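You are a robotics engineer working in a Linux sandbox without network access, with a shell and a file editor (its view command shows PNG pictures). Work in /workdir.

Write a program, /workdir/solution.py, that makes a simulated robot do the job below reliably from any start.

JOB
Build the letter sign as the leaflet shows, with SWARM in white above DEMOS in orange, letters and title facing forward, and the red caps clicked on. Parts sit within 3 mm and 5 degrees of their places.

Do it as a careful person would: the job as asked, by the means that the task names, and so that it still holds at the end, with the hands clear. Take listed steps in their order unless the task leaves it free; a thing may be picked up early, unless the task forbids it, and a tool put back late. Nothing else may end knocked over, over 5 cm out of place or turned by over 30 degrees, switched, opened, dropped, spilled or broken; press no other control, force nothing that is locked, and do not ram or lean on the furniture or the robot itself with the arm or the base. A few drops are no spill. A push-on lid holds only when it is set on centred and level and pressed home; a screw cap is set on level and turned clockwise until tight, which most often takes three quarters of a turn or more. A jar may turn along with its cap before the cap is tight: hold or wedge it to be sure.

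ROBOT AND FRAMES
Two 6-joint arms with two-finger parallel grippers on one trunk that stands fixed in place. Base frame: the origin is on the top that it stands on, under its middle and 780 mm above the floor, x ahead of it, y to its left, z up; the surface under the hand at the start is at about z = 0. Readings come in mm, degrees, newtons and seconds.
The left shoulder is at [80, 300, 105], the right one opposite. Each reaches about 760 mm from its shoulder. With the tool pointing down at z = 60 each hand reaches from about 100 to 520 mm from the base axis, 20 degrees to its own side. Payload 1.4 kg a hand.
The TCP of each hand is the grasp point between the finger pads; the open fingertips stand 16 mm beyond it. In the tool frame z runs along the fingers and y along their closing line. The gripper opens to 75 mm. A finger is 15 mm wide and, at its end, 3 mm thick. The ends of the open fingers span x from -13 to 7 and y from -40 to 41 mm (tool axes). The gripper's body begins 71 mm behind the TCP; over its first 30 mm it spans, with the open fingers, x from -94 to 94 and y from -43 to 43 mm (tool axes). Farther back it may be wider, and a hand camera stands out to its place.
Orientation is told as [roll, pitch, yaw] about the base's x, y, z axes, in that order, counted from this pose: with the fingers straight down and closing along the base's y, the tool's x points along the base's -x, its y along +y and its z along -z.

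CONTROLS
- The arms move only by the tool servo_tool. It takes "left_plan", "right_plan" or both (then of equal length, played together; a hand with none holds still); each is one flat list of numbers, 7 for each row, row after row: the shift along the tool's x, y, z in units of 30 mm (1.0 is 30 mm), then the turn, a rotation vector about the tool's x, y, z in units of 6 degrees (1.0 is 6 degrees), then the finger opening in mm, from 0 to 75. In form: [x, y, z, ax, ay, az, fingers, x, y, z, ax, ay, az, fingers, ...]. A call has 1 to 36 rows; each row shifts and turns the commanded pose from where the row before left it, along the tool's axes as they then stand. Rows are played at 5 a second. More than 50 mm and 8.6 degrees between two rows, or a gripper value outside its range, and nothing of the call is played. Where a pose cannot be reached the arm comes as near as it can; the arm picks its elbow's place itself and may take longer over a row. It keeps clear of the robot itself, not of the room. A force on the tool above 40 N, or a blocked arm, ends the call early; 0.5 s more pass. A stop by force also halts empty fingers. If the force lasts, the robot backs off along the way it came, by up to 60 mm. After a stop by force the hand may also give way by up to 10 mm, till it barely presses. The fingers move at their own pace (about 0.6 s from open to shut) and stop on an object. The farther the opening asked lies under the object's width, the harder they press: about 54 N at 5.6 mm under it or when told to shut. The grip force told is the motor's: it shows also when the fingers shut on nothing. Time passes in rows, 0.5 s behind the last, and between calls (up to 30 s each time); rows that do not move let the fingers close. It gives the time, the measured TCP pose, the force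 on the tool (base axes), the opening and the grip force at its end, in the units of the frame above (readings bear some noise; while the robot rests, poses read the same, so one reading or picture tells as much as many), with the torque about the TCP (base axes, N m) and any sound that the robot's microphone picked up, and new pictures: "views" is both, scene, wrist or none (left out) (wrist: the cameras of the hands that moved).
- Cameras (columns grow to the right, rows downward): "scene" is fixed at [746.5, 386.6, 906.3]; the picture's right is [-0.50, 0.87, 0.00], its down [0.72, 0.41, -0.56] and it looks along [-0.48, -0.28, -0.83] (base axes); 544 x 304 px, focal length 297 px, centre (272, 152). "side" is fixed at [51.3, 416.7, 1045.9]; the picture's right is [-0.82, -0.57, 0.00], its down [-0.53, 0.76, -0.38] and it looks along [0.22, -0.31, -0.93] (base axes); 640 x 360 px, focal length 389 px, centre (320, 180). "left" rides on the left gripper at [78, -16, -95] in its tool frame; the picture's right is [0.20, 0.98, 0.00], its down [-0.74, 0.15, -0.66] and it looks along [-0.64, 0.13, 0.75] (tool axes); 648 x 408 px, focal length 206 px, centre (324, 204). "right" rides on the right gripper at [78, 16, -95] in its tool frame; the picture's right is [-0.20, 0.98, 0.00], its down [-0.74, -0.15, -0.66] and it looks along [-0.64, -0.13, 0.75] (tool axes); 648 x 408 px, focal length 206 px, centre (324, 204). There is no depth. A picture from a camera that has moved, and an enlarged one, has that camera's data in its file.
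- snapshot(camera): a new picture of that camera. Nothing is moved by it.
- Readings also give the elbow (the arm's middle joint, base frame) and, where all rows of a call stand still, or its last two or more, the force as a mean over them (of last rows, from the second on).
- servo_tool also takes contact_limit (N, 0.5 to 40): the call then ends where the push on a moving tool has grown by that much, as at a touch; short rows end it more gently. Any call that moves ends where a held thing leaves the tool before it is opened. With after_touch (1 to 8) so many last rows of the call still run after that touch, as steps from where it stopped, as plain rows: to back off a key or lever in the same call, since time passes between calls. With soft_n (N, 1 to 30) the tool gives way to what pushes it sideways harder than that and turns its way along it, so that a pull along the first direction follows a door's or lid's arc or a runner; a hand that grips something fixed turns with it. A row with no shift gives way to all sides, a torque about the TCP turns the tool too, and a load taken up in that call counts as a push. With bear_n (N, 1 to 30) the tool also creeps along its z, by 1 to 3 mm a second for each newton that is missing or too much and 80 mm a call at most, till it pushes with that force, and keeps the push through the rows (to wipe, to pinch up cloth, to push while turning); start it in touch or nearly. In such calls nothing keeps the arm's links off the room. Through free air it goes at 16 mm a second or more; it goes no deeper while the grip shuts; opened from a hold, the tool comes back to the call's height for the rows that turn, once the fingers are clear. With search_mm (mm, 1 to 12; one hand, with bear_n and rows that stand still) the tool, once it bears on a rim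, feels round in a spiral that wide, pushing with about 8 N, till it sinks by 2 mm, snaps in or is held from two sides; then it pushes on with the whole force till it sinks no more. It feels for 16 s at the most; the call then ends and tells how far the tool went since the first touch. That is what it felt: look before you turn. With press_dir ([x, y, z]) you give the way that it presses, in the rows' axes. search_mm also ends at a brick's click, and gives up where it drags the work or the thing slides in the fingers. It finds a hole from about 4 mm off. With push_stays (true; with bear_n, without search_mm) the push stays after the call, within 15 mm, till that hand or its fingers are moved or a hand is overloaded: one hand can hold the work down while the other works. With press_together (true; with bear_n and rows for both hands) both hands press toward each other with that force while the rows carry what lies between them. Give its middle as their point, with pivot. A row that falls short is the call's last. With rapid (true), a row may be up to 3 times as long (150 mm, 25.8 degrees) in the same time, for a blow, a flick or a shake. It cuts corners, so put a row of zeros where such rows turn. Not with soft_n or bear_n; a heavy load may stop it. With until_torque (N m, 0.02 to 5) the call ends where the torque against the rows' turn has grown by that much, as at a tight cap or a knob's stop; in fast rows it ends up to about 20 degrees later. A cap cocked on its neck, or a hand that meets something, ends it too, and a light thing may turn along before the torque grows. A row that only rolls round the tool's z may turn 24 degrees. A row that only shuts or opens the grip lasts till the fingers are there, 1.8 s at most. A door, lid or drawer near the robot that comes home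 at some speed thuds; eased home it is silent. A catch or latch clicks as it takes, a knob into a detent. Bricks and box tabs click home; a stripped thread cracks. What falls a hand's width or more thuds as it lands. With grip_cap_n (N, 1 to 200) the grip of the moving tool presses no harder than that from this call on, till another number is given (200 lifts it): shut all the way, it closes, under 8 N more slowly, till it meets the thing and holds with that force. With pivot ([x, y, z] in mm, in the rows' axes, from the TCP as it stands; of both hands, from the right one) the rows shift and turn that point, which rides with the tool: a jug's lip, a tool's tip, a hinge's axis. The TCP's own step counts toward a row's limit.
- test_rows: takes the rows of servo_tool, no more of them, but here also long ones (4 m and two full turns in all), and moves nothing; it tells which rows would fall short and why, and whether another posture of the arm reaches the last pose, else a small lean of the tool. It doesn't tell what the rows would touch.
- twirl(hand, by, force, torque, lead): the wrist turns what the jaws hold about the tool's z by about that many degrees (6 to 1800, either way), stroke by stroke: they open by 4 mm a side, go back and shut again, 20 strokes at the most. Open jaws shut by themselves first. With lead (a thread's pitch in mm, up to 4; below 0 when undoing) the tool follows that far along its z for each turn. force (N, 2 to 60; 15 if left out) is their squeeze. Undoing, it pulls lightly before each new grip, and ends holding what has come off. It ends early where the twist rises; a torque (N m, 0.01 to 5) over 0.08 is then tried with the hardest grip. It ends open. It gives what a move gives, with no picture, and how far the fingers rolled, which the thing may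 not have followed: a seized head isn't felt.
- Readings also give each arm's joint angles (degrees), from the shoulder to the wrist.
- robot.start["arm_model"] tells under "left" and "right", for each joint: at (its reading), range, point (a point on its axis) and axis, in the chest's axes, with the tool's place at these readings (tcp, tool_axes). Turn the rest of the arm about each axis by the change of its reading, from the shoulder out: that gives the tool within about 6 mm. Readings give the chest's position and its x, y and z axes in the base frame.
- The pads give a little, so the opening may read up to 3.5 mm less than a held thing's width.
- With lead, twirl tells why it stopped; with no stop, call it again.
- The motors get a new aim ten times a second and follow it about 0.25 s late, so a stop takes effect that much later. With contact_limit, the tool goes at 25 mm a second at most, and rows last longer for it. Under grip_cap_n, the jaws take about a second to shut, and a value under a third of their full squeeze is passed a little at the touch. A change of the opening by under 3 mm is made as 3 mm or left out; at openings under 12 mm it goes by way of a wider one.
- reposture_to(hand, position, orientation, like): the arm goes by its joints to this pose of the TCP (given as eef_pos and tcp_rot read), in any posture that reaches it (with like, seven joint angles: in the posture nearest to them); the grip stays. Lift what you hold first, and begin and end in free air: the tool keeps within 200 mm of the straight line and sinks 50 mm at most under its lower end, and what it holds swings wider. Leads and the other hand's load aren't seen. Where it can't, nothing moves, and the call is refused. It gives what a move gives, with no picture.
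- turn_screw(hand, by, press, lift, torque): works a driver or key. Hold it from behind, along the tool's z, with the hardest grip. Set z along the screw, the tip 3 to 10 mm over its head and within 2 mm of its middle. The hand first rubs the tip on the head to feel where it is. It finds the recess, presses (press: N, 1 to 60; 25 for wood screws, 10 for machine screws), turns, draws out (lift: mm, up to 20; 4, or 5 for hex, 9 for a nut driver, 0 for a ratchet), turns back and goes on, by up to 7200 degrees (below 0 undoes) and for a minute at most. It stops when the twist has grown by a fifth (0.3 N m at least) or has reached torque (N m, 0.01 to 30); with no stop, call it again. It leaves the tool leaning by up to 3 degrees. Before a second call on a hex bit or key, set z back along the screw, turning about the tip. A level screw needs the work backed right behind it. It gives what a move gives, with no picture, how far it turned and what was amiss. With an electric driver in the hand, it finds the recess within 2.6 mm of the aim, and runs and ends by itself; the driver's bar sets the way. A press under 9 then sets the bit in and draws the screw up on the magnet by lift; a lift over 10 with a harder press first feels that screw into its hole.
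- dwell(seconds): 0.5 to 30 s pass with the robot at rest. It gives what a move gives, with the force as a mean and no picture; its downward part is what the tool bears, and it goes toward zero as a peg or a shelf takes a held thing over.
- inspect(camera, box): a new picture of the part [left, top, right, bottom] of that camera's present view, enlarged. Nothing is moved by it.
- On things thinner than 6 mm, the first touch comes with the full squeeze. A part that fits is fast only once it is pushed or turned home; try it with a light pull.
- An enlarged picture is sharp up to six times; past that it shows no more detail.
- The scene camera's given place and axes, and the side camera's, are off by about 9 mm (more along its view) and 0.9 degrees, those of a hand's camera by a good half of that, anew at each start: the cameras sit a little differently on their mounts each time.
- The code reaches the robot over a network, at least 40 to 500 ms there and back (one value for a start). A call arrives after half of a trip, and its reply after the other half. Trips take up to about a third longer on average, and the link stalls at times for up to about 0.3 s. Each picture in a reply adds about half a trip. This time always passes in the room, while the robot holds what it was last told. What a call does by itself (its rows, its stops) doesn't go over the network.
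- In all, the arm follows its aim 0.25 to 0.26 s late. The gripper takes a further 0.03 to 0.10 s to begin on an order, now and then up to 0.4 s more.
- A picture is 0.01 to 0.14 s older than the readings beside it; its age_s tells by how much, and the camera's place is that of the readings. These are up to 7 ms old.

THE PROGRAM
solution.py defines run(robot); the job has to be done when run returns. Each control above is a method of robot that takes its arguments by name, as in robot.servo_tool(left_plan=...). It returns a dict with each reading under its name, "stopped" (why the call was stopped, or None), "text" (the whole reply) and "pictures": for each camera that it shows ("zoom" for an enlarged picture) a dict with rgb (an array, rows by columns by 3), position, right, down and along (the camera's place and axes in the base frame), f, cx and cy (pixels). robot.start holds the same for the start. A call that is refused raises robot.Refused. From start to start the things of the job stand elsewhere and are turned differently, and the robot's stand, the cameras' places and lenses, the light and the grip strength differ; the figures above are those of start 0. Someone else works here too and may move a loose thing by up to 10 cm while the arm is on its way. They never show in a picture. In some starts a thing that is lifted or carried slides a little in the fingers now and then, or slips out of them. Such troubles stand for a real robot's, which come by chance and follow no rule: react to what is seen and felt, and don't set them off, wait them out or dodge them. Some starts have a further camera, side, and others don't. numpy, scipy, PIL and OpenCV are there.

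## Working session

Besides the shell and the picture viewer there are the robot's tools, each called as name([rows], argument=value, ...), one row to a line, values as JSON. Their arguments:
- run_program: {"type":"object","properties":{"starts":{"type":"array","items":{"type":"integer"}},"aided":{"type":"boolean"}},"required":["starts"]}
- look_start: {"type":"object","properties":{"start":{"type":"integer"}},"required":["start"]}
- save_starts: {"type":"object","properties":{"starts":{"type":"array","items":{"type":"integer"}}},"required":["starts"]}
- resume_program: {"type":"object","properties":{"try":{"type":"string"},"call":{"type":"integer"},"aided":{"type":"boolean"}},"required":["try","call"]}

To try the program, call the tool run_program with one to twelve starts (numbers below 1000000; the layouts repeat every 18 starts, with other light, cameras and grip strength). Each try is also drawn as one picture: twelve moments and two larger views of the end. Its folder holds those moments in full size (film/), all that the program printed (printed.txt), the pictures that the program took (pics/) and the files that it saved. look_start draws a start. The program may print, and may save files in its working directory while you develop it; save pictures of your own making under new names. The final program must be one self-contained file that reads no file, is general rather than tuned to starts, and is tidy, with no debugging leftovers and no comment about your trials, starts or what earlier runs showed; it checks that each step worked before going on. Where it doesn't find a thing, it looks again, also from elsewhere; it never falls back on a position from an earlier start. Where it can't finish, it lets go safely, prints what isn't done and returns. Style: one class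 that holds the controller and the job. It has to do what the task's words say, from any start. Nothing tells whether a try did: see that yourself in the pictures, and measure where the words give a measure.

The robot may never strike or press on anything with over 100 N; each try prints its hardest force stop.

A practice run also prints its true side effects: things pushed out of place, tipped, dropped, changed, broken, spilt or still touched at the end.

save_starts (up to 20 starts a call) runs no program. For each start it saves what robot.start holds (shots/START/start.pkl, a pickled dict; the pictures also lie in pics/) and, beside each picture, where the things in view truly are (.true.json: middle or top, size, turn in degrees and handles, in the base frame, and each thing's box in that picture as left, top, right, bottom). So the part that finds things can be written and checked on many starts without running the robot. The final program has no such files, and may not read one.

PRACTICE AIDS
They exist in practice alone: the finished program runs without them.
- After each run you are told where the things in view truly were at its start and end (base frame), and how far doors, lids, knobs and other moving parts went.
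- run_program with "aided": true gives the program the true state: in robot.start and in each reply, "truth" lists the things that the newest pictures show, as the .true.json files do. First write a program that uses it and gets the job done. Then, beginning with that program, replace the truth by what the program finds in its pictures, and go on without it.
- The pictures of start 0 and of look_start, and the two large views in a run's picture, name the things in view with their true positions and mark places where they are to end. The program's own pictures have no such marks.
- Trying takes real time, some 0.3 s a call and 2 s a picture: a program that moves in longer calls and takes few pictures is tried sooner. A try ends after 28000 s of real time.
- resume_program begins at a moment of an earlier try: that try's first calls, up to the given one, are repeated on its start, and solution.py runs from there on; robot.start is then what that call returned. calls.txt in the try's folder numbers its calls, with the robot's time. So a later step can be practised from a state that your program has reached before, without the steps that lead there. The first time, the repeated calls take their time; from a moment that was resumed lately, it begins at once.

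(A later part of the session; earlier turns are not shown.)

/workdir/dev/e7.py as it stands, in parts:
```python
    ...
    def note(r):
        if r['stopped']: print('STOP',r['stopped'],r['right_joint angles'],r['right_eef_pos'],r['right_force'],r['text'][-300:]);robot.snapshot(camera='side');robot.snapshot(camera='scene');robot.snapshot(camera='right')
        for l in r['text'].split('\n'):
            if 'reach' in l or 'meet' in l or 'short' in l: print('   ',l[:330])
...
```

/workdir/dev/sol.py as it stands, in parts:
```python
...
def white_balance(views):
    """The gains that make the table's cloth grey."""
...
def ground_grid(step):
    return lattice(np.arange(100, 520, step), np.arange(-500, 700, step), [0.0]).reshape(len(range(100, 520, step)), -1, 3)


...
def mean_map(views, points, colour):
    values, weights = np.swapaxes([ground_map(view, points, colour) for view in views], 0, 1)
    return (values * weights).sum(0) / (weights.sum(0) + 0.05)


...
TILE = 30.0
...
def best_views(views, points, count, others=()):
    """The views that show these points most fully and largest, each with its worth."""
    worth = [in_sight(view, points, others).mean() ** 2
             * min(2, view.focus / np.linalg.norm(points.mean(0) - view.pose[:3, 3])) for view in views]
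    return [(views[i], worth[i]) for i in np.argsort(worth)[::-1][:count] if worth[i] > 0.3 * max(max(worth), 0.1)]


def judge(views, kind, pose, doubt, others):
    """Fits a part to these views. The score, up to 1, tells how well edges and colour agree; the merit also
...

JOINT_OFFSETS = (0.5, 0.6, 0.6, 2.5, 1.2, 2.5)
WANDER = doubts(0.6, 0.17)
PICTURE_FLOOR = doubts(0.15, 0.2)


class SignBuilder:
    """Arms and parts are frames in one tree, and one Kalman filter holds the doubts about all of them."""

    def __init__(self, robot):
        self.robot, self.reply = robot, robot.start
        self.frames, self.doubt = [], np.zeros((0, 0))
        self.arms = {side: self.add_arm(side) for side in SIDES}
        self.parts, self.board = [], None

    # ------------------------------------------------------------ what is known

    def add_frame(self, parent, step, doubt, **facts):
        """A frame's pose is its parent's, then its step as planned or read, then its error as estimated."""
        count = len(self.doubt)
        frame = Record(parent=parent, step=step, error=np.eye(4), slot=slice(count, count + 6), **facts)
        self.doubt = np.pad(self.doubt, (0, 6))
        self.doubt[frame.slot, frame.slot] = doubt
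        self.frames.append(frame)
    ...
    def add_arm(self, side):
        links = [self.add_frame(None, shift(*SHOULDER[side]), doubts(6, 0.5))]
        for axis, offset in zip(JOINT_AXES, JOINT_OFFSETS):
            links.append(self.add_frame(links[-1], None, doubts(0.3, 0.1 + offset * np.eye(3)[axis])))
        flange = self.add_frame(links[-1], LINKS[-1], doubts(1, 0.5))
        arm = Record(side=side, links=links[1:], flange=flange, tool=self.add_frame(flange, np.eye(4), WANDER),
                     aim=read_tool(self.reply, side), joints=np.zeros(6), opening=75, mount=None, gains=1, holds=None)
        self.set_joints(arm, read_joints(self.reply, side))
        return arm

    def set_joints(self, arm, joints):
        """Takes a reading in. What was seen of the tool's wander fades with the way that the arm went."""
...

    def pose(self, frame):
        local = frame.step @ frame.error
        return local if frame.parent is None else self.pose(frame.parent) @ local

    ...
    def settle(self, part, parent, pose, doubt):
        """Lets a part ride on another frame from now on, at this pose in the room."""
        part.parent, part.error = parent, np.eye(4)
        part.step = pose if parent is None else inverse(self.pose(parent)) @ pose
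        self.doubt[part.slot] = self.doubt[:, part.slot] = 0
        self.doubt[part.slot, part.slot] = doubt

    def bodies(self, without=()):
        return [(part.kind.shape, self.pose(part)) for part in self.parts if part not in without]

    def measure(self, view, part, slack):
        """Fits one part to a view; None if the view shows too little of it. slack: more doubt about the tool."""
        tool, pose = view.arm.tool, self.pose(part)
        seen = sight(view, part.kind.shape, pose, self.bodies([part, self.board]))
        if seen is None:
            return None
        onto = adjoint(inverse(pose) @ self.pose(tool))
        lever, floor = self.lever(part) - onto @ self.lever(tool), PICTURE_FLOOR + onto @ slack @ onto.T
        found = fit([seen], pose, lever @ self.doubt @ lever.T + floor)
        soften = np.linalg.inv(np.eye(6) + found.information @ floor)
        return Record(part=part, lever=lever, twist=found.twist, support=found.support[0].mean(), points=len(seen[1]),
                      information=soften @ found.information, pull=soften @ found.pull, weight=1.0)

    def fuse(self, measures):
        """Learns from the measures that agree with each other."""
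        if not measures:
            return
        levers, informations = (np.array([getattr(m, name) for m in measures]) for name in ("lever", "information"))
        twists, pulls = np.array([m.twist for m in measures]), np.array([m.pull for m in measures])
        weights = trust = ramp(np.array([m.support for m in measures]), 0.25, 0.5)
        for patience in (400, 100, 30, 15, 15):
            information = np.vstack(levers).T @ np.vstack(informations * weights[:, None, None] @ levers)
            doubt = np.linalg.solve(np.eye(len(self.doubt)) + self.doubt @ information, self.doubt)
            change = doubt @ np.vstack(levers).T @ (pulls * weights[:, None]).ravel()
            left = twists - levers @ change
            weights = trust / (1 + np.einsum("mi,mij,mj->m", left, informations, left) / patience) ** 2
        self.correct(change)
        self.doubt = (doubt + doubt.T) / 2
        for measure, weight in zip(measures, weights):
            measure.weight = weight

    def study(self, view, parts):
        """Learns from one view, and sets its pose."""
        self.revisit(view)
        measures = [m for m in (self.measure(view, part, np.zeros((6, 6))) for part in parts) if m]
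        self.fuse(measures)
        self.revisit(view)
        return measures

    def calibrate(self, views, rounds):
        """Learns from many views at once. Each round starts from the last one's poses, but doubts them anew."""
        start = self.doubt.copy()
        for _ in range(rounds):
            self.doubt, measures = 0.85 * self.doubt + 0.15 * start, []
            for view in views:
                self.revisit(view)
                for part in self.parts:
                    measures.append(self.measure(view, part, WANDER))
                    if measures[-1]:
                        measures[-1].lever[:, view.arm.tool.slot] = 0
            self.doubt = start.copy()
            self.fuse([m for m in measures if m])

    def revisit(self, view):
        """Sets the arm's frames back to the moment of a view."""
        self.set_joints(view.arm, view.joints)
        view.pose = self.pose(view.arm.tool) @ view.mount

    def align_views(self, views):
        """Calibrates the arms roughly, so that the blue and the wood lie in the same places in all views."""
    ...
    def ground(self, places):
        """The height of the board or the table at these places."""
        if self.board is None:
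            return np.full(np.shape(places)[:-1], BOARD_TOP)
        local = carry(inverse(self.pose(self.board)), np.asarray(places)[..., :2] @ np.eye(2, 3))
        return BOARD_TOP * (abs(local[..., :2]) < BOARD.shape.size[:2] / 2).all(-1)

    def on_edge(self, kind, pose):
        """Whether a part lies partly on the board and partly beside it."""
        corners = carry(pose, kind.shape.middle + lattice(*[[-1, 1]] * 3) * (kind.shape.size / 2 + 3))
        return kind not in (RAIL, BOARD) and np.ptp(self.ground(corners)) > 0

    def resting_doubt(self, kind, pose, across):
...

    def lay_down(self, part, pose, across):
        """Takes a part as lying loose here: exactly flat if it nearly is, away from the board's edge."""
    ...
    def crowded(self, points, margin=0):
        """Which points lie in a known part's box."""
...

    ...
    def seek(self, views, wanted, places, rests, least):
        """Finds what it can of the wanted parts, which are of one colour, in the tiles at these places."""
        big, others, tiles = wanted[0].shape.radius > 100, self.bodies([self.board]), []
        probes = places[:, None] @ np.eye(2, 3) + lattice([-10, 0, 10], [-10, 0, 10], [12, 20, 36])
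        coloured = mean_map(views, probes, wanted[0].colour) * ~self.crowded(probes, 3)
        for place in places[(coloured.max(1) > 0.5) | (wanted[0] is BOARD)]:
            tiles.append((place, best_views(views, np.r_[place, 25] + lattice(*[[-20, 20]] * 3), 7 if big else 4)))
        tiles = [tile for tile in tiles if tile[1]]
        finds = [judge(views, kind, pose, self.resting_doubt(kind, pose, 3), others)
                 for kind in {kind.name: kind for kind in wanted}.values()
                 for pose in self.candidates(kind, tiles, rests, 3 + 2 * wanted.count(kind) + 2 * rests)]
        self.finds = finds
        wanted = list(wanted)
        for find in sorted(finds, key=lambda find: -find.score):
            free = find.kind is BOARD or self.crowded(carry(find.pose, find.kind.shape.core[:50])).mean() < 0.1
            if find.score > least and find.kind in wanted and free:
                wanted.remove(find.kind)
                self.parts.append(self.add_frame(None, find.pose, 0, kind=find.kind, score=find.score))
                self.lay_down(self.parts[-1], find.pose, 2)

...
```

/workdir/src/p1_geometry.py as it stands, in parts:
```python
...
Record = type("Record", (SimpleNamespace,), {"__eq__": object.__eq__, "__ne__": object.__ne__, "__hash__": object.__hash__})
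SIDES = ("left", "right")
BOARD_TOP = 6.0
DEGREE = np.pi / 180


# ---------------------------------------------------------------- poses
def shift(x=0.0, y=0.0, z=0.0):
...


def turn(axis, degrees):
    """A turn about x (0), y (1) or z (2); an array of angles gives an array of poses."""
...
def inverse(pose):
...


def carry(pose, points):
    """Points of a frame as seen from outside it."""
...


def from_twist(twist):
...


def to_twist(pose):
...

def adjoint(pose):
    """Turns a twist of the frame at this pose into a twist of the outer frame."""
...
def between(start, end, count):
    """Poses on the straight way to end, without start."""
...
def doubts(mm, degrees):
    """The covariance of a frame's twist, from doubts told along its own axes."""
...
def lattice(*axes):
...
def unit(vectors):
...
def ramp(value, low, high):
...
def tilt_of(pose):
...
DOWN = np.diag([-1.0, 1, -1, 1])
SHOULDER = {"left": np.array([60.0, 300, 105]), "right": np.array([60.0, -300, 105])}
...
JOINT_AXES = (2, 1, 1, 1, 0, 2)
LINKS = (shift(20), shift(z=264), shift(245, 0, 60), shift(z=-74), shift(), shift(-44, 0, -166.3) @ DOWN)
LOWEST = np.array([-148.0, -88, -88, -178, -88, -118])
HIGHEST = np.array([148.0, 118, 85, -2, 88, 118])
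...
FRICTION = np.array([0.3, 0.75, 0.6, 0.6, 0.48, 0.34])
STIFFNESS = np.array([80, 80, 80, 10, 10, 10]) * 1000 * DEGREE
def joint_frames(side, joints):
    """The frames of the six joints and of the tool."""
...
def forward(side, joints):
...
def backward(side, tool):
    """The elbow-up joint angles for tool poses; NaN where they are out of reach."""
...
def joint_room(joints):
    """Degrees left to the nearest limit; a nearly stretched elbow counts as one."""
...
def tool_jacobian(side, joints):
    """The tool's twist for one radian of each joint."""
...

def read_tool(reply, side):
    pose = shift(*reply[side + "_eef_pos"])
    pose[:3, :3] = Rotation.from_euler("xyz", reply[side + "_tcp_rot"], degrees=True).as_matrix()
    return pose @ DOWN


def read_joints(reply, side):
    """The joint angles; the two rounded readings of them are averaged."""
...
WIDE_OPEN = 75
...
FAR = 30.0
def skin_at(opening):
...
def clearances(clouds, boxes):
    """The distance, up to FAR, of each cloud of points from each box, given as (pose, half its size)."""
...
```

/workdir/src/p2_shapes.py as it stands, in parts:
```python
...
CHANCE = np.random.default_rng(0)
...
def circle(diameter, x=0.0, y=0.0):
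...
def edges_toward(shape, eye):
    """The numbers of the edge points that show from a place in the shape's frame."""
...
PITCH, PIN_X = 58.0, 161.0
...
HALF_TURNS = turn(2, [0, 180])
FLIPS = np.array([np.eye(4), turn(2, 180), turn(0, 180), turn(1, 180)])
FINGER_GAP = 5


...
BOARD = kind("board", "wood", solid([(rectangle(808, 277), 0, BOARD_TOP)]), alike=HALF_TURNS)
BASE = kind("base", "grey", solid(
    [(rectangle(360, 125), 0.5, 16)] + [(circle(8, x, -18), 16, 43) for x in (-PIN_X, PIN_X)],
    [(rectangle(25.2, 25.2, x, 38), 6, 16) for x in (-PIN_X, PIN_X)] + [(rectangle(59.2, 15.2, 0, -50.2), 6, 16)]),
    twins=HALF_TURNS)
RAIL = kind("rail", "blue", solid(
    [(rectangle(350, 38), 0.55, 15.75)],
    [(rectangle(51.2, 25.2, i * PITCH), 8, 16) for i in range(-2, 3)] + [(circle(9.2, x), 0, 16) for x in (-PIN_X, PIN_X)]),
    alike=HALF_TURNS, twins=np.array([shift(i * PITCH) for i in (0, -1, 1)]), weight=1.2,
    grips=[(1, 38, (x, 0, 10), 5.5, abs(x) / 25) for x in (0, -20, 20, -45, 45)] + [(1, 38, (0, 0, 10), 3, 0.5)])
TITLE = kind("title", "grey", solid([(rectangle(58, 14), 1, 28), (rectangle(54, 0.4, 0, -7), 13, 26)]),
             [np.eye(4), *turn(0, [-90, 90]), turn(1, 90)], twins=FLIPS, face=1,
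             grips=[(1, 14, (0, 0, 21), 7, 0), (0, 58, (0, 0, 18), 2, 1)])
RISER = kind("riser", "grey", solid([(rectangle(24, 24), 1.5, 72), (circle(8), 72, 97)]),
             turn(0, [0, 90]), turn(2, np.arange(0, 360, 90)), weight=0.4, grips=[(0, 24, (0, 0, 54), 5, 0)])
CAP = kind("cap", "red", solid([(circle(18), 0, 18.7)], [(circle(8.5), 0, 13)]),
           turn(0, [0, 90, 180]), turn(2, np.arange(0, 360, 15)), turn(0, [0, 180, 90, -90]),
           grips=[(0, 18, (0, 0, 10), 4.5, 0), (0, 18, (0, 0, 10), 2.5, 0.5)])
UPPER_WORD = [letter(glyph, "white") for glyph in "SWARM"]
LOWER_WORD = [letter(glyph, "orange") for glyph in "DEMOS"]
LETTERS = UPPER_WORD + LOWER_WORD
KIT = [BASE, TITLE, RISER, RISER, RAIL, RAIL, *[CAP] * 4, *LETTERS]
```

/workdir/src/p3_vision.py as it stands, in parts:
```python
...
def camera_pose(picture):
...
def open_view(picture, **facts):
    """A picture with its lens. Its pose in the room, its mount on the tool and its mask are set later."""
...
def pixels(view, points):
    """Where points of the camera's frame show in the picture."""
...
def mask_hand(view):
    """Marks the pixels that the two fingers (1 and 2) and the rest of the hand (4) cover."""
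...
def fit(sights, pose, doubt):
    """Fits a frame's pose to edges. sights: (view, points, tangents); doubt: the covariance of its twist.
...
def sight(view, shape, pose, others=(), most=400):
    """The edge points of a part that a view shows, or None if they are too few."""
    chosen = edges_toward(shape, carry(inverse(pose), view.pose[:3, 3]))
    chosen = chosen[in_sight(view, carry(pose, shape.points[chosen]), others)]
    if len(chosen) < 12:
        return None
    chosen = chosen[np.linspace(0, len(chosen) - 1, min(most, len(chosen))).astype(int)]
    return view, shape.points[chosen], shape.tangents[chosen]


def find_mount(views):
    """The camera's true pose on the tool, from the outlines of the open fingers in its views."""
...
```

```bash
cd /workdir/src; python3 - <<'EOF'
def sub(f,a,b,n=1):
    s=open(f).read();assert a in s,(f,a);open(f,'w').write(s.replace(a,b) if n==0 else s.replace(a,b,n))
def cut(f,a,b,new):
    s=open(f).read();i=s.index(a);j=s.index(b,i) if b else len(s);open(f,'w').write(s[:i]+new+s[j:])
f='p5_state.py'
cut(f,'JOINT_OFFSETS','    # ------------------------------------------------------------ what is known','''JOINT_OFFSETS = (0.5, 0.6, 0.6, 2.5, 1.2, 2.5)
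CERTAIN = np.zeros((6, 6))
WANDER = doubts(0.6, 0.17)
PICTURE_FLOOR = doubts(0.15, 0.2)


class SignBuilder:
    """Arms and parts are frames in one tree, and one Kalman filter holds the doubts about all of them."""

    def __init__(self, robot):
        self.robot, self.reply = robot, robot.start
        self.frames, self.doubt = [], np.zeros((0, 0))
        self.arms = [self.add_arm(side) for side in SIDES]
        self.busy, self.parts, self.board = self.arms[0], [], None
        self.site, self.half_width, self.floor = shift(290) @ turn(2, -90), 450, 125
        self.mishaps, self.lost_near = [], None
        self.seats = sign_seats()

''')
cut(f,'        arm = Record(side=side, links','        self.set_joints(arm, read_joints','''        picture = self.reply["pictures"][side]
        lens = open_view(picture, opening=WIDE_OPEN, mount=inverse(read_tool(self.reply, side)) @ camera_pose(picture))
        mask_hand(lens)
        arm = Record(side=side, links=links[1:], flange=flange, tool=self.add_frame(flange, np.eye(4), WANDER),
                     joints=np.zeros(6), command=None, opening=WIDE_OPEN, holds=None, width=0,
                     lens=lens, gains=1, vantages=vantages(side))
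''')
sub(f,'''    def pose(self, frame):''','''    def note(self, reply):
        self.reply = reply
        for arm in self.arms:
            self.set_joints(arm, read_joints(reply, arm.side))

    def pose(self, frame):''')
cut(f,'    def measure(self','    def fuse','''    def measure(self, view, part, slack=CERTAIN, wander=CERTAIN):
        """Fits one part to a view; None if the view shows too little of it.
        slack: how far the part may have shifted; wander: doubt about the tool that holds for this view alone."""
        tool, pose = view.arm.tool, self.pose(part)
        seen = sight(view, part.kind.shape, pose, self.bodies([part, self.board]))
        if seen is None:
            return None
        onto = adjoint(inverse(pose) @ self.pose(tool))
        lever, floor = self.lever(part) - onto @ self.lever(tool), PICTURE_FLOOR + onto @ wander @ onto.T
        found = fit([seen], pose, lever @ self.doubt @ lever.T + floor + slack)
        soften = np.linalg.inv(np.eye(6) + found.information @ floor)
        return Record(lever=lever, twist=found.twist, support=found.support[0].mean(),
                      information=soften @ found.information, pull=soften @ found.pull)

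''')
sub(f,'''        for measure, weight in zip(measures, weights):
            measure.weight = weight
''','')
cut(f,'    def study(self','    def calibrate','''    def study(self, view, parts, restless=()):
        """Learns from one view, and tells how well it bears out each part that it shows.
        restless: parts with the doubt about how far each may have shifted."""
        self.revisit(view)
        measures = {part: measure for part in parts if (measure := self.measure(view, part))}
        for part, slack in restless:
            shifted = part in measures and self.measure(view, part, slack)
            if shifted and shifted.support > measures[part].support + 0.05:
                self.doubt[part.slot, part.slot] += slack
                measures[part] = shifted
        self.fuse(list(measures.values()))
        self.revisit(view)
        return {part: measure.support for part, measure in measures.items()}

''')
sub(f,'self.measure(view, part, WANDER)','self.measure(view, part, wander=WANDER)')
sub('p3_vision.py','''    chosen = edges_toward(shape, carry(inverse(pose), view.pose[:3, 3]))
''','''    middle = carry(inverse(view.pose) @ pose, shape.middle)
    borders = np.array([-view.centre, view.image.shape[1::-1] - view.centre]) / view.focus
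    if ((middle[:2] - borders * middle[2]) * [[-1], [1]] / np.hypot(1, borders)).max() > shape.radius:
        return None
    chosen = edges_toward(shape, carry(inverse(pose), view.pose[:3, 3]))
''')
open('p2_shapes.py','a').write('''

def sign_seats():
    """The places of the parts in the leaflet's order, each on the part of another seat. depth: how far the part
    goes in; releases: (height, forward tilt, cost) at which it may be let go where the hand lacks room."""
    seats = []

    def add(name, kind, on, place, depth, releases=(), pins=()):
        seats.append(Record(name=name, kind=kind, on=on, pose=shift(*place), depth=depth,
                            releases=[(0, 0, 0), *releases], pins=pins, part=None))
        return seats[-1]

    ends = (("left", -PIN_X), ("right", PIN_X))
    base = add("base", BASE, None, (0, 0, 0), 0)
    add("title", TITLE, base, (0, -50.2, 6), 10)
    risers = [add(f"{end} riser", RISER, base, (x, 38, 6), 10) for end, x in ends]
    upper = add("upper rail", RAIL, base, (0, 38, 78), 26, pins=risers)
    lower = add("lower rail", RAIL, base, (0, -18, 16), 28, [(17, 4, 1), (21, 5, 1.5)])
    for riser, (end, x) in zip(risers, ends):
        add(f"lower {end} cap", CAP, base, (x, -18, 32), 12)
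        add(f"upper {end} cap", CAP, riser, (0, 0, 88), 10)
    for word, rail in ((UPPER_WORD, upper), (LOWER_WORD, lower)):
        for i, kind in enumerate(word):
            add(kind.name, kind, rail, ((i - 2) * PITCH, 0, 8), 8, [(2, 3, 0.7)])
    return seats
''')
open('p4_search.py','a').write('''

def vantages(side):
    """Postures to look from."""
    joints = CHANCE.uniform([-110, -40, -55, -80, -55, -110], [110, 50, 65, -8, 55, 110], (60000, 6))
    tools = forward(side, joints)
    x, z = tools[:, 0, 3], tools[:, 2, 3]
    return joints[(x > 130) & (x < 470) & (z > 80) & (z < 290) & (tools[:, 2, 2] < -0.6)][:7000]


def view_worth(lens, cameras, points, faces):
    """How well each camera pose shows each point and the face there, and from which of six sides."""
    local = carry(inverse(cameras).astype("f4"), points).astype("f4")
    covered = cv2.dilate(lens.mask, np.ones((45, 45))) > 0
    spots = pixels(lens, local).clip(0, np.array(covered.shape[::-1]) - 1).astype("i4")
    rays = (cameras[:, None, :3, 3] - points).astype("f4")
    distance = np.linalg.norm(rays, axis=2)
    worth = (lens.focus ** 2 / (local[..., 2].clip(1) * distance)).clip(0, 1) * ramp(local[..., 2], 60, 100)
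    worth *= ~covered[spots[..., 1], spots[..., 0]] * ramp(rays[..., 2] / distance, 0.37, 0.6) * ramp(rays[..., 2] / distance, 1.05, 0.93)
    if faces is not None:
        worth *= ramp(abs((rays * faces).sum(2)) / distance, 0.2, 0.65)
    return worth, np.round(np.arctan2(rays[..., 1], rays[..., 0]) * 3 / np.pi).astype("i1") % 6
''')
f='p6_find.py'
sub(f,'''        corners = carry(pose, kind.shape.middle + lattice(*[[-1, 1]] * 3) * (kind.shape.size / 2 + 3))
''','''        corners = carry(pose, kind.shape.corners + 3 * np.sign(kind.shape.corners - kind.shape.middle))
''')
cut(f,'        self.finds = finds',None,'''        wanted, found = list(wanted), []
        for find in sorted(finds, key=lambda find: -find.score):
            free = find.kind is BOARD or self.crowded(carry(find.pose, find.kind.shape.core[:50])).mean() < 0.1
            if find.score > least and find.kind in wanted and free:
                wanted.remove(find.kind)
                found.append(self.add_frame(None, find.pose, 0, kind=find.kind, sure=False))
                self.parts.append(found[-1])
                self.lay_down(found[-1], find.pose, 2)
        return found

    def appraise(self, views, kind, pose, others):
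        chosen = [view for view, _ in best_views(views, carry(pose, kind.shape.core[:30]), 5, others)]
        return judge(chosen, kind, pose, self.resting_doubt(kind, pose, 3), others)

    def identify(self, part, views, least):
        """Settles which of the parts that look alike this is and which way round it lies, or drops it."""
        others, pose = self.bodies([part, self.board]), self.pose(part)
        views = [view for view, _ in best_views(views, carry(pose, part.kind.shape.core[:30]), 6, others)]
        kinds = [kind for kind in LETTERS if kind.colour == part.kind.colour] if part.kind in LETTERS else [part.kind]
        poses = pose @ part.kind.twins
        if part.kind is CAP:
            poses = self.cap_poses(pose)
        best = max((judge(views, kind, twin, self.resting_doubt(kind, twin, 1.5), others)
                    for kind in kinds for twin in poses if kind is CAP or twin[2, 2] > -0.7), key=lambda find: find.merit)
        if best.score < least:
            self.parts.remove(part)
        else:
            part.kind, part.sure = best.kind, True
            self.lay_down(part, best.pose, 1)

    def cap_poses(self, pose):
        """All the ways that a cap can rest at about this place."""
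        middle = carry(pose, CAP.shape.middle)
        there = shift(*middle[:2], self.ground(middle))
        return [pose, there, there @ CAP.rests[2], *(there @ turn(2, np.arange(0, 360, 30)) @ CAP.rests[1])]

    def missing(self, colour):
        wanted = [kind for kind in KIT if kind.colour == colour]
        for part in self.parts:
            if part.kind in wanted:
                wanted.remove(part.kind)
        return wanted

    def tiles(self, margin, step=TILE):
        """Places on the board and up to this margin beside it or in front of it."""
        places = lattice(np.arange(110, 560, step), np.arange(-700, 900, step))
        across, back, _ = carry(inverse(self.site), places @ np.eye(2, 3)).T
        length, depth, _ = BOARD.shape.size / 2
        return places[(abs(across) < length + margin) & (back < depth) & (back > -depth - 4 * margin)]

    def survey(self):
        """Looks the table over, calibrates the arms and finds the parts."""
        views = []
        for arm in self.arms:
            self.rejoin(arm, arm.joints - [0, 22, 0, 0, 0, 0])
        for arm, inward in zip(self.arms, (-1, 1)):
            for joints in ([12, -8, 0, -14, 15, 0], [35, 0, -8, -12, 0, -40]):
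                self.travel(arm, np.array(joints) * [inward, 1, 1, 1, inward, inward])
                views.append(self.look(arm))
        grid = ground_grid(10) + [0, 0, 15]
        self.site[1, 3] = np.average(grid[..., 1], weights=mean_map(views, grid, "blue") ** 2 + 1e-6)
        self.half_width = 590
        points = np.pad(self.tiles(25, 50), ((0, 0), (0, 1)), constant_values=25) + [25, 0, 0]
        for arm in self.arms[::-1]:
            views += self.tour([arm], points, None, 7, 0.25)
            own = [view for view in views if view.arm is arm]
            arm.lens.mount, arm.gains = find_mount(own), white_balance(own)
            for view in own:
                view.mount, view.image = arm.lens.mount, view.image * arm.gains
                mask_hand(view)
        self.find_large_parts(views)
        self.find_small_parts(views)
        self.floor = 0
        self.confirm([part for part in self.parts if not part.sure])

    def find_large_parts(self, views):
        self.align_views(views)
        places = lattice(np.arange(120, 510, TILE), np.arange(-450, 660, TILE))
        rails = self.seek(views, [RAIL] * 2, places, 1, 0.2)
        if not rails:
            raise RuntimeError("the rails are not in sight")
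        doubt = self.doubt.copy()
        self.calibrate(views, 1)
        self.doubt = doubt
        for view in views:
            self.revisit(view)
        middle = np.mean([self.pose(rail)[:2, 3] for rail in rails], 0)
        self.board, = self.seek(views, [BOARD], places[(abs(places - middle + [85, 0]) < [50, 80]).all(1)], 1, 0.1)
        self.seats[0].part, = self.seek(views, [BASE], places[(abs(places - middle + [140, 0]) < [150, 170]).all(1)], 1, 0.1)
        self.refine(views, 1)
        for part in (*rails, self.seats[0].part):
            self.identify(part, views, 0.1)
        self.refine(views, 1)
        self.board.sure, pose = True, self.pose(self.board)
        self.site = pose @ HALF_TURNS[int(pose[0, 1] < 0)]

    def find_small_parts(self, views):
        for rests, least, margin in ((1, 0.42, 0), (1, 0.32, 25), (3, 0.25, 25)):
            for colour in ("orange", "red", "white", "grey"):
                if self.missing(colour):
                    self.seek(views, self.missing(colour), self.tiles(margin), rests, least)
        self.calibrate(views, 1)

    def refine(self, views, rounds):
        self.calibrate(views, rounds)
        for view in views:
            self.study(view, self.parts)

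    def confirm(self, parts):
        """Takes enlarged pictures of these parts, and identifies them."""
        poses = np.array([self.pose(part) for part in parts])
        middles = np.array([carry(pose, part.kind.shape.middle) for part, pose in zip(parts, poses)])
        faces = np.array([pose[:3, part.kind.face] for part, pose in zip(parts, poses)])
        close_ups = {part: [] for part in parts}
        for view in self.tour(self.arms, middles, faces, len(parts) + 2, 0.75):
            self.study(view, self.parts)
            for part, gain in zip(parts, view.gains):
                if gain > 0.04 and len(close_ups[part]) < 3:
                    close_ups[part].append(self.look(view.arm, carry(self.pose(part), part.kind.shape.corners)))
        for part in parts:
            self.identify(part, close_ups[part], 0.3)

    def search(self, kind):
        """Looks for a missing part, first round the place where one was lost, then all over the table."""
        views = []
        for reach, count, margin in ((140, 4, 60), (280, 5, 60), (2000, 12, 25), (2000, 12, 80)):
            places = self.tiles(margin)
            if reach < 2000 and self.lost_near is None:
                continue
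            if reach < 2000:
                places = places[np.linalg.norm(places - self.lost_near[:2], axis=1) < reach]
            points = np.pad(places[::len(places) // 100 + 1], ((0, 0), (0, 1)), constant_values=25)
            for view in self.tour(self.arms, points, None, count, 0.25):
                self.study(view, self.parts)
                views.append(view)
            for rests, least in ((1, 0.4), (5, 0.25)):
                found = self.seek(views, self.missing(kind.colour), places, rests, least)
                if found:
                    self.confirm(found)
                if self.loose(kind):
                    return
        raise LookupError(f"no {kind.name} is in sight")

    def loose(self, kind):
        return [part for part in self.parts if part.kind is kind and part.parent is None]

    def lose(self, part, reason):
        self.lost_near = self.pose(part)[:3, 3]
        self.parts.remove(part)
        raise RuntimeError(f"the {part.kind.name} {reason}")

    # ------------------------------------------------------------ looking

    def look(self, arm, points=None):
        """A view from a hand's camera; with points, an enlarged one that holds them."""
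        if points is None:
            self.note(self.robot.snapshot(camera=arm.side))
            picture = self.reply["pictures"][arm.side]
        else:
            local = carry(inverse(self.pose(arm.tool) @ arm.lens.mount), points)
            spots, whole = pixels(arm.lens, local), np.array(arm.lens.mask.shape[::-1])
            share = max((np.ptp(spots, axis=0) / whole).max() * 1.25, arm.lens.focus / local[:, 2].mean() / 3.2)
            size = whole * np.clip(share, 0.2, 1)
            corner = ((spots.min(0) + spots.max(0) - size) / 2).clip(0, whole - size)
            self.note(self.robot.inspect(camera=arm.side, box=[int(edge) for edge in (*corner, *corner + size)]))
            picture = self.reply["pictures"]["zoom"]
        view = open_view(picture, arm=arm, joints=arm.joints, mount=arm.lens.mount, opening=self.reply[arm.side + "_opening"])
        view.image *= arm.gains
        mask_hand(view)
        self.revisit(view)
        return view

    def tour(self, arms, points, faces, count, fade):
        """Yields views that show these points well and from ever new sides. fade: how far one view meets a point's need."""
        need, each = np.ones((len(points), 6)), np.arange(len(points))
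        cameras = {arm: self.tools_at(arm, arm.vantages) @ arm.lens.mount for arm in arms}
        worths = {arm: view_worth(arm.lens, cameras[arm], points, faces) for arm in arms}
        for _ in range(count):
            self.note(self.reply)
            offers = []
            for arm, (worth, sides) in worths.items():
                ease = np.exp(-abs(arm.vantages - arm.joints).max(1) / 300) * (1 if arm is self.busy else 0.6)
                for _ in range(4):
                    best = np.argsort(-(worth * need[each, sides]).sum(1) * ease)[:40]
                    hands = carry(self.tools_at(arm, arm.vantages[best]), skin_at(WIDE_OPEN))
                    worth[best] *= clearances(hands, self.obstacles(arm)).min(1)[:, None] > 25
                    rays = unit(cameras[arm][best, None, :3, 3] - points)[:, :, None] * np.arange(40, 130, 20)[:, None]
                    open_lines = clearances((points[:, None] + rays).reshape(-1, 5, 3), self.part_boxes()).min(1, initial=FAR) > 3
                    worth[best] *= open_lines.reshape(len(best), -1)
                    gains = worth[best] * need[each, sides[best]]
                    offers += [(gain.sum() * ease[i], arm, i, gain) for i, gain in zip(best, gains)]
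            _, arm, chosen, gains = max(offers, key=lambda offer: offer[0])
            if gains.max() < 0.08:
                return
            worth, sides = (table[chosen, :, None] for table in worths[arm])
            need *= (1 - fade * worth) * (1 - 0.75 * worth * np.cos((np.arange(6) - sides) * np.pi / 3).clip(0) ** 2)
            worth[:] = 0
            arm.opening = WIDE_OPEN
            self.travel(arm, arm.vantages[chosen])
            view = self.look(arm)
            view.gains = gains
            yield view
''')
sub(f,'''        finds = [judge(views, kind, pose, self.resting_doubt(kind, pose, 3), others)
''','''        finds = [self.appraise(views, kind, pose, others)
''')
open('p7_motion.py','w').write('''
    # ------------------------------------------------------------ room to move in

    def tools_at(self, arm, joints):
        """Where the tool truly is at these readings."""
        pose = self.pose(arm.links[0].parent)
        for i, (link, before, axis) in enumerate(zip(arm.links, (np.eye(4), *LINKS), JOINT_AXES)):
            pose = pose @ before @ turn(axis, joints[..., i]) @ link.error
        return pose @ (arm.flange.step @ arm.flange.error @ arm.tool.error)

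    def joints_for(self, arm, tools, rounds=4):
        """The readings at which the tool truly has these poses; NaN where they are out of reach."""
        joints = backward(arm.side, tools)
        for _ in range(rounds):
            joints = backward(arm.side, forward(arm.side, joints) @ inverse(self.tools_at(arm, joints)) @ tools)
        return joints

    def part_boxes(self, without=()):
        return [(pose @ place, half) for shape, pose in self.bodies([self.board, *without]) for place, half in shape.boxes]

    def obstacles(self, arm, without=(), ground=True):
        """The boxes that a hand keeps clear of. The other arm counts as parked."""
        behind = self.site @ shift(0, BOARD.shape.size[1] / 2 + 10) @ turn(0, 60)
        boxes = [(behind @ shift(0, 250, -100), (900, 250, 100)), (shift(0, 0, 500), (68, 48, 500))]
        for sign, side in zip((1, -1), SIDES):
            boxes += [(self.site @ shift(sign * (self.half_width + 100)), (100, 900, 900)),
                      (shift(*SHOULDER[side][:2]), (70, 105, 14)), (shift(*SHOULDER[side][:2]), (45, 45, 150))]
        other = self.arms[arm is self.arms[0]]
        frames = joint_frames(other.side, parked(other.side))
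        boxes += [(frames[-1] @ shift(0, 0, -110), (95, 62, 127)), (frames[2] @ shift(122, 0, 30), (160, 45, 65))]
        if ground:
            boxes += [(shift(z=-100), (2000, 2000, 100 + self.floor)), (self.site @ shift(z=3), BOARD.shape.size / 2)]
        return boxes + self.part_boxes([arm.holds, *without])

    def cloud(self, arm):
        """Points on a hand and on what it holds, in the tool's frame."""
        if not arm.holds:
            return skin_at(arm.opening)
        points = arm.holds.kind.shape.points
        return np.vstack([skin_at(arm.width), carry(arm.holds.step @ arm.holds.error, points[::len(points) // 160 + 1])])

    def way_out(self, arm, tool, away, least=0):
        """How far the hand has to go from this pose, in this direction, to be in the clear."""
        distances = np.arange(least, least + 100, 4.0)
        tools = np.array([shift(*away * distance) @ tool for distance in distances])
        room = clearances(carry(tools, self.cloud(arm)), self.obstacles(arm)).min(1).clip(None, 13)
        reached = np.minimum.accumulate(joint_room(self.joints_for(arm, tools))) > 1.5
        return distances[np.argmax(np.where(reached, room, -np.inf))]

    # ------------------------------------------------------------ moving

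    def play(self, arm, way):
        """Commands these postures, one a row."""
        rows, aim = [], forward(arm.side, arm.command)
        way = np.clip(way, LOWEST + 0.3, HIGHEST - 0.3)
        for pose in forward(arm.side, way):
            for step in between(aim, pose, int(row_share(aim, pose, 48, 8.3)) + 1):
                twist, aim = to_twist(inverse(aim) @ step), step
                rows.append([*twist[:3] / 30, *twist[3:] / DEGREE / 6, arm.opening])
        arm.command = way[-1]
        for first in range(0, len(rows), 36):
            self.note(self.robot.servo_tool(**{arm.side + "_plan": np.ravel(rows[first:first + 36]).tolist()}))
            stopped = self.reply["stopped"]
            if stopped:
                self.rejoin(arm, arm.joints)
            if arm.holds and self.reply[arm.side + "_opening"] < arm.width - 6:
                part, arm.holds = arm.holds, None
                self.lose(part, "slipped out of the fingers")
            if stopped:
                raise RuntimeError(stopped)

    def rejoin(self, arm, joints):
        """Goes to a posture by its absolute pose, after which the command is known exactly."""
        tool = forward(arm.side, joints)
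        self.note(self.robot.reposture_to(
            hand=arm.side, position=tool[:3, 3].tolist(), like=list(self.reply[arm.side + "_joint angles"]),
            orientation=Rotation.from_matrix((tool @ DOWN)[:3, :3]).as_euler("xyz", degrees=True).tolist()))
        arm.command = joints

    def yielding(self, arm, newtons, point=(0, 0, 0)):
        """How far the joints give way to an upward force at a point of the tool."""
        force = self.pose(arm.tool)[2, :3] * newtons
        return tool_jacobian(arm.side, arm.joints).T @ np.r_[force, np.cross(point, force)] / STIFFNESS

    def sag(self, arm):
        """How much the command has to be ahead for the weight of a held part."""
        if not arm.holds:
            return np.zeros(6)
        return self.yielding(arm, arm.holds.kind.weight, carry(arm.holds.step @ arm.holds.error, arm.holds.kind.shape.middle))

    def glide(self, arm, tool, step=7):
        """Goes straight to a pose. Each joint's command leads by its friction: as it stands if the joint is
        already drawn that way, else by the usual amount."""
        start = self.pose(arm.tool)
        way = self.joints_for(arm, between(start, tool, int(row_share(start, tool, step, step / 4)) + 1))
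        if not joint_room(way).min() > 0:
            raise RuntimeError("the pose is out of reach")
        move, sag = way[-1] - arm.joints, self.sag(arm)
        lead = (arm.command - arm.joints - sag).clip(-1.7 * FRICTION, 1.7 * FRICTION)
        drawn = (lead * np.sign(move) > 0.55 * FRICTION) | (abs(move) < 0.04)
        self.play(arm, way[[*range(len(way)), -1]] + sag + np.where(drawn, lead, np.sign(move) * FRICTION * 0.9))

    def arch(self, arm, goal):
        """A way to a posture that keeps clear of everything, and high where it can."""
        ends, cloud, boxes = np.array([arm.joints, goal]), self.cloud(arm), self.obstacles(arm)
        share = np.linspace(0, 1, 50)[:, None]
        blend = np.hstack([(1 - share) ** 3, 3 * share * (1 - share) ** 2, 3 * share ** 2 * (1 - share), share ** 3])
        lifts = sorted(itertools.product((0, 10, 22, 40), repeat=2), key=sum)
        best, least = None, np.inf
        for i, lift in enumerate(lifts + lifts[4:] * 4):
            bends = ends - np.outer(lift, [0, 1, 0, 0, 0, 0]) + (i >= len(lifts)) * CHANCE.normal(size=(2, 6)) * [8, 5, 12, 12, 10, 30]
            way = blend @ np.array([ends[0], *bends.clip(LOWEST + 2, HIGHEST - 2), ends[1]])
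            clouds = carry(self.tools_at(arm, way), cloud)
            gone = np.r_[0, np.cumsum(np.linalg.norm(np.diff(clouds, axis=0), axis=2).max(1))]
            lack = 0
            for room, wanted, weight in ((clearances(clouds, boxes).min(1), 24, 1), (clouds[..., 2].min(1), 70, 0.1)):
                asked = np.minimum(room[0] + 0.2 * gone, room[-1] + 0.2 * (gone[-1] - gone)).clip(None, wanted + 2) - 2
                lack += weight * (asked - room).max().clip(0)
            if lack < least:
                best, least = way, lack
            if lack <= i / 20:
                break
        if least > 16:
            raise RuntimeError("no clear way was found")
        return best

    def travel(self, arm, goal):
        """Goes to a posture through free air. The other arm is parked first."""
        self.note(self.reply)
        if arm is not self.busy:
            self.travel(self.busy, parked(self.busy.side))
            self.busy = arm
        way = self.arch(arm, goal)
        tools = forward(arm.side, way)
        speed = (30, 7) if arm.holds else (42, 7.8)
        rows = np.r_[0, np.cumsum([row_share(*pair, *speed) + 1e-6 for pair in zip(tools, tools[1:])])]
        steps = np.cumsum([0.3, 0.7, *[1] * max(0, int(rows[-1]) - 1), 0.7, 0.3, 0])
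        way = np.array([np.interp(steps / steps[-1] * rows[-1], rows, angles) for angles in way.T]).T
        lead = FRICTION * np.tanh(np.diff(way[:-1], axis=0, prepend=[arm.joints]) / 0.05)
        self.play(arm, way + self.sag(arm) + lead[[*range(len(lead)), -1]])
        if (abs(arm.command - arm.joints - self.sag(arm)) > 2 * FRICTION + 0.3).any():
            self.rejoin(arm, arm.joints)
            if abs(arm.joints - goal).max() > 3:
                raise RuntimeError("the arm fell short of its goal")

    def set_fingers(self, arm, opening):
        """Opens or shuts the fingers with the arm slack, and tells their opening."""
        self.play(arm, [arm.joints + self.sag(arm)])
        arm.opening = min(opening, WIDE_OPEN)
        self.play(arm, [arm.command] * 2)
        return self.reply[arm.side + "_opening"]

    def withdraw(self, arm, least=0):
        """Lifts what the hand holds, or draws the empty fingers back."""
        tool = self.pose(arm.tool)
        away = UP if arm.holds else -tool[:3, 2]
        distance = self.way_out(arm, tool, away, least)
        if distance:
            self.glide(arm, shift(*away * distance) @ tool, 10)
''')
sub('p1_geometry.py','''def read_tool(''','''def parked(side):
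    return np.array([8.0 if side == "left" else -8.0, -22, 5, -22, 0, 0])


def row_share(start, end, mm, degrees):
    """How many rows of this size the way between two poses takes."""
    twist = to_twist(inverse(start) @ end)
    return max(np.linalg.norm(twist[:3]) / mm, np.linalg.norm(twist[3:]) / DEGREE / degrees)


def read_tool(''')
sub('p1_geometry.py','DEGREE = np.pi / 180\n','DEGREE = np.pi / 180\nUP = np.array([0, 0, 1.0])\n')
open('p8_plan.py','w').write('''
    # ------------------------------------------------------------ choosing grasps

    def goal(self, seat):
        """A seat's pose in the room. A rail on the risers follows their pins."""
        pose = self.pose(seat.on.part) @ seat.pose
        if seat.pins:
            left, right = (carry(inverse(pose) @ self.pose(pin.part), [0, 0, 95]) for pin in seat.pins)
            pose = pose @ shift(*(left + right)[:2] / 2) @ turn(2, (right - left)[1] / (2 * PIN_X) / DEGREE)
        return pose

    def grasp_costs(self, arm, part, poses, grasps, seat=None):
        """The cost of each grasp on a part at each of these poses; infinite where the hand can't be there."""
        tools = poses[:, None] @ grasps.poses
        lean = 180 - tilt_of(tools)
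        steepest = 62 if seat is None else 19 if seat.kind is CAP else 32
        costs = np.where(lean < steepest, grasps.costs + 3 * (lean / steepest) ** 2, np.inf)
        at = np.nonzero(lean < steepest)
        room = joint_room(self.joints_for(arm, tools[at], 1))
        for above in (shift(z=seat.depth + 14 if seat else 20) @ tools[at], tools[at] @ shift(z=-30)):
            room = np.minimum(room, joint_room(self.joints_for(arm, above, 1)))
        costs[at] += np.where(room > 2.5, 3 * ramp(room, 12, 2.5) ** 2, np.inf)
        boxes, left = self.obstacles(arm, [part]), np.argwhere(np.isfinite(costs))
        for first in range(0, len(left), 2000):
            at = tuple(left[first:first + 2000].T)
            skins = skin_at(grasps.widths[at[1]] + 2 * (RELEASE_GAP if seat else FINGER_GAP))
            gaps = clearances(carry(tools[at], skins), boxes)
            costs[at] += np.where(gaps.min(1) > 1, 4 * (ramp(gaps, 9, 1) ** 2).sum(1), np.inf)
        for culprit, tool in self.mishaps:
            if culprit is arm:
                costs += 4 * (np.linalg.norm(tools[..., :3, 3] - tool[:3, 3], axis=-1) < 40) * ramp(
                    (tools[..., :3, :3] * tool[:3, :3]).sum((-1, -2)), 2.6, 3)
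        return costs

    def free_spots(self, part):
        """Open, level places to put a part down: some that both arms reach, and some for each arm alone."""
        spots = self.tiles(30, 15) @ np.eye(2, 3)
        spots[:, 2] = self.ground(spots)
        rim = spots[:, None] + circle(min(2 * part.kind.shape.radius, 110) + 12) @ np.eye(2, 3)
        spots = spots[np.ptp(self.ground(rim), axis=1) == 0]
        discs = spots[:, None] + np.vstack([circle(size)[::2] for size in (30, 70, 120, 170)]) @ np.eye(2, 3) + 10 * UP
        gaps = clearances(discs.reshape(-1, 1, 3), self.obstacles(self.busy, [part], False)).min(1).reshape(len(spots), -1)
        merit = gaps.clip(0).mean(1) - 100 * (gaps[:, :24].min(1) < 5)
        reach = np.array([np.linalg.norm((spots - SHOULDER[side])[:, :2], axis=1) for side in SIDES])
        chosen = []
        for strain in [(reach.max(0) - 380).clip(0)] * 4 + list((abs(reach - 330) - 50).clip(0)):
            chosen.append(spots[np.argmax(merit - strain / 8)])
            merit -= 100 * (np.linalg.norm(spots - chosen[-1], axis=1) < 50)
        return chosen

    def stages(self, part):
        """Poses in which a part can be put down on the way, and slightly tilted ones from which it drops into these."""
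        kind, upright = part.kind, tilt_of(self.pose(part)) < 30
        rests = [kind.rests[0]]
        if not upright:
            rests.append(max(kind.rests, key=lambda rest: rest[2, :3] @ self.pose(part)[2, :3]))
        if rests[-1][2, 2] < -0.5:
            rests.append(kind.rests[1])
        level = np.array([shift(*spot) @ yaw @ rest for spot in self.free_spots(part) for rest in rests
                          for yaw in turn(2, np.arange(0, 360, 15 if upright else 30))])
        points = kind.shape.points[::len(kind.shape.points) // 100 + 1]
        level = level[clearances(carry(level, points), self.obstacles(self.busy, [part], False)).min(1) > 10]
        poses = level @ turn(0, [0] if upright else [0, -12, 12])[:, None]
        lowest = carry(poses, kind.shape.points)[..., 2].min(-1)
        poses[..., 2, 3] += lowest[0] - lowest
        return poses

    def places(self, part, seat, detours):
        """Where a part may be let go, with the cost still to come from there, and each arm's least cost of each grasp."""
        kind, places = part.kind, []
        for (height, tilt, cost), alike in itertools.product(seat.releases, kind.alike):
            local = shift(z=height) @ turn(0, tilt) @ alike
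            places.append(Record(seat=seat, local=local, pose=self.goal(seat) @ local, cost=cost))
        poses, ahead = np.array([place.pose for place in places]), np.array([[place.cost] for place in places])
        onward = np.array([(self.grasp_costs(arm, part, poses, kind.grasps, seat) + ahead).min(0) for arm in self.arms])
        poses = self.stages(part) if detours else np.zeros(0)
        if poses.size:
            costs = np.array([self.grasp_costs(arm, part, poses.reshape(-1, 4, 4), kind.grasps) for arm in self.arms])
            costs = costs.reshape(2, *poses.shape[:2], -1)
            for _ in range(3):
                ahead = DETOUR + (costs[:, 0] + onward[:, None]).min((0, 2)) + (np.arange(len(poses)) > 0)[:, None]
                onward = np.minimum(onward, (costs + ahead[..., None]).min((1, 2)))
            places += [Record(seat=None, pose=poses[at], rest=poses[0, at[1]], cost=min(cost, 100))
                       for at, cost in np.ndenumerate(ahead)]
        return places, onward

    def choose_grasp(self, seat):
        """The part, arm and grasp that bring a part to this seat at the least cost."""
        kind, offers = seat.kind, []
        for detours in (False, True):
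            for part in self.loose(kind):
                onward = self.places(part, seat, detours)[1]
                for arm, ahead in zip(self.arms, onward):
                    costs = self.grasp_costs(arm, part, self.pose(part) @ kind.alike, kind.grasps) + ahead
                    alike, grasp = np.unravel_index(costs.argmin(), costs.shape)
                    offers.append(Record(cost=costs.min(), part=part, arm=arm, width=kind.grasps.widths[grasp],
                                         pose=kind.alike[alike] @ kind.grasps.poses[grasp]))
            best = min(offers, key=lambda offer: offer.cost)
            if best.cost < DETOUR + 3:
                break
        if np.isinf(best.cost):
            raise RuntimeError(f"no grasp on the {kind.name} leads to its seat")
        return best

    def choose_place(self, arm, seat):
        """Where the hand best lets go of what it holds."""
        grasp = Record(poses=inverse(arm.holds.step @ arm.holds.error)[None], widths=np.array([arm.width]), costs=np.zeros(1))
        for detours in (False, True):
            offers = []
            places = self.places(arm.holds, seat, detours)[0]
            for group in ([place for place in places if place.seat is own] for own in (seat, None)):
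                if group:
                    costs = self.grasp_costs(arm, arm.holds, np.array([place.pose for place in group]), grasp, group[0].seat)
                    offers += [(cost + place.cost, place) for cost, place in zip(costs[:, 0], group)]
            cost, place = min(offers, key=lambda offer: offer[0])
            if cost < DETOUR + 3:
                break
        if np.isinf(cost):
            raise RuntimeError(f"there is no place to put the {arm.holds.kind.name}")
        return place
''')
sub('p2_shapes.py','FINGER_GAP = 5\n','FINGER_GAP, RELEASE_GAP = 5, 3\n')
sub('p5_state.py','CERTAIN =','DETOUR = 5\nCERTAIN =')
open('p9_job.py','w').write('''
    # ------------------------------------------------------------ the job

    def watch(self, arm, points, restless, wide=False):
        """Looks at these points, and tells how well the first of the restless parts is borne out."""
        if wide:
            self.study(self.look(arm), self.parts, restless)
        return self.study(self.look(arm, points), self.parts, restless).get(restless[0][0], 0)

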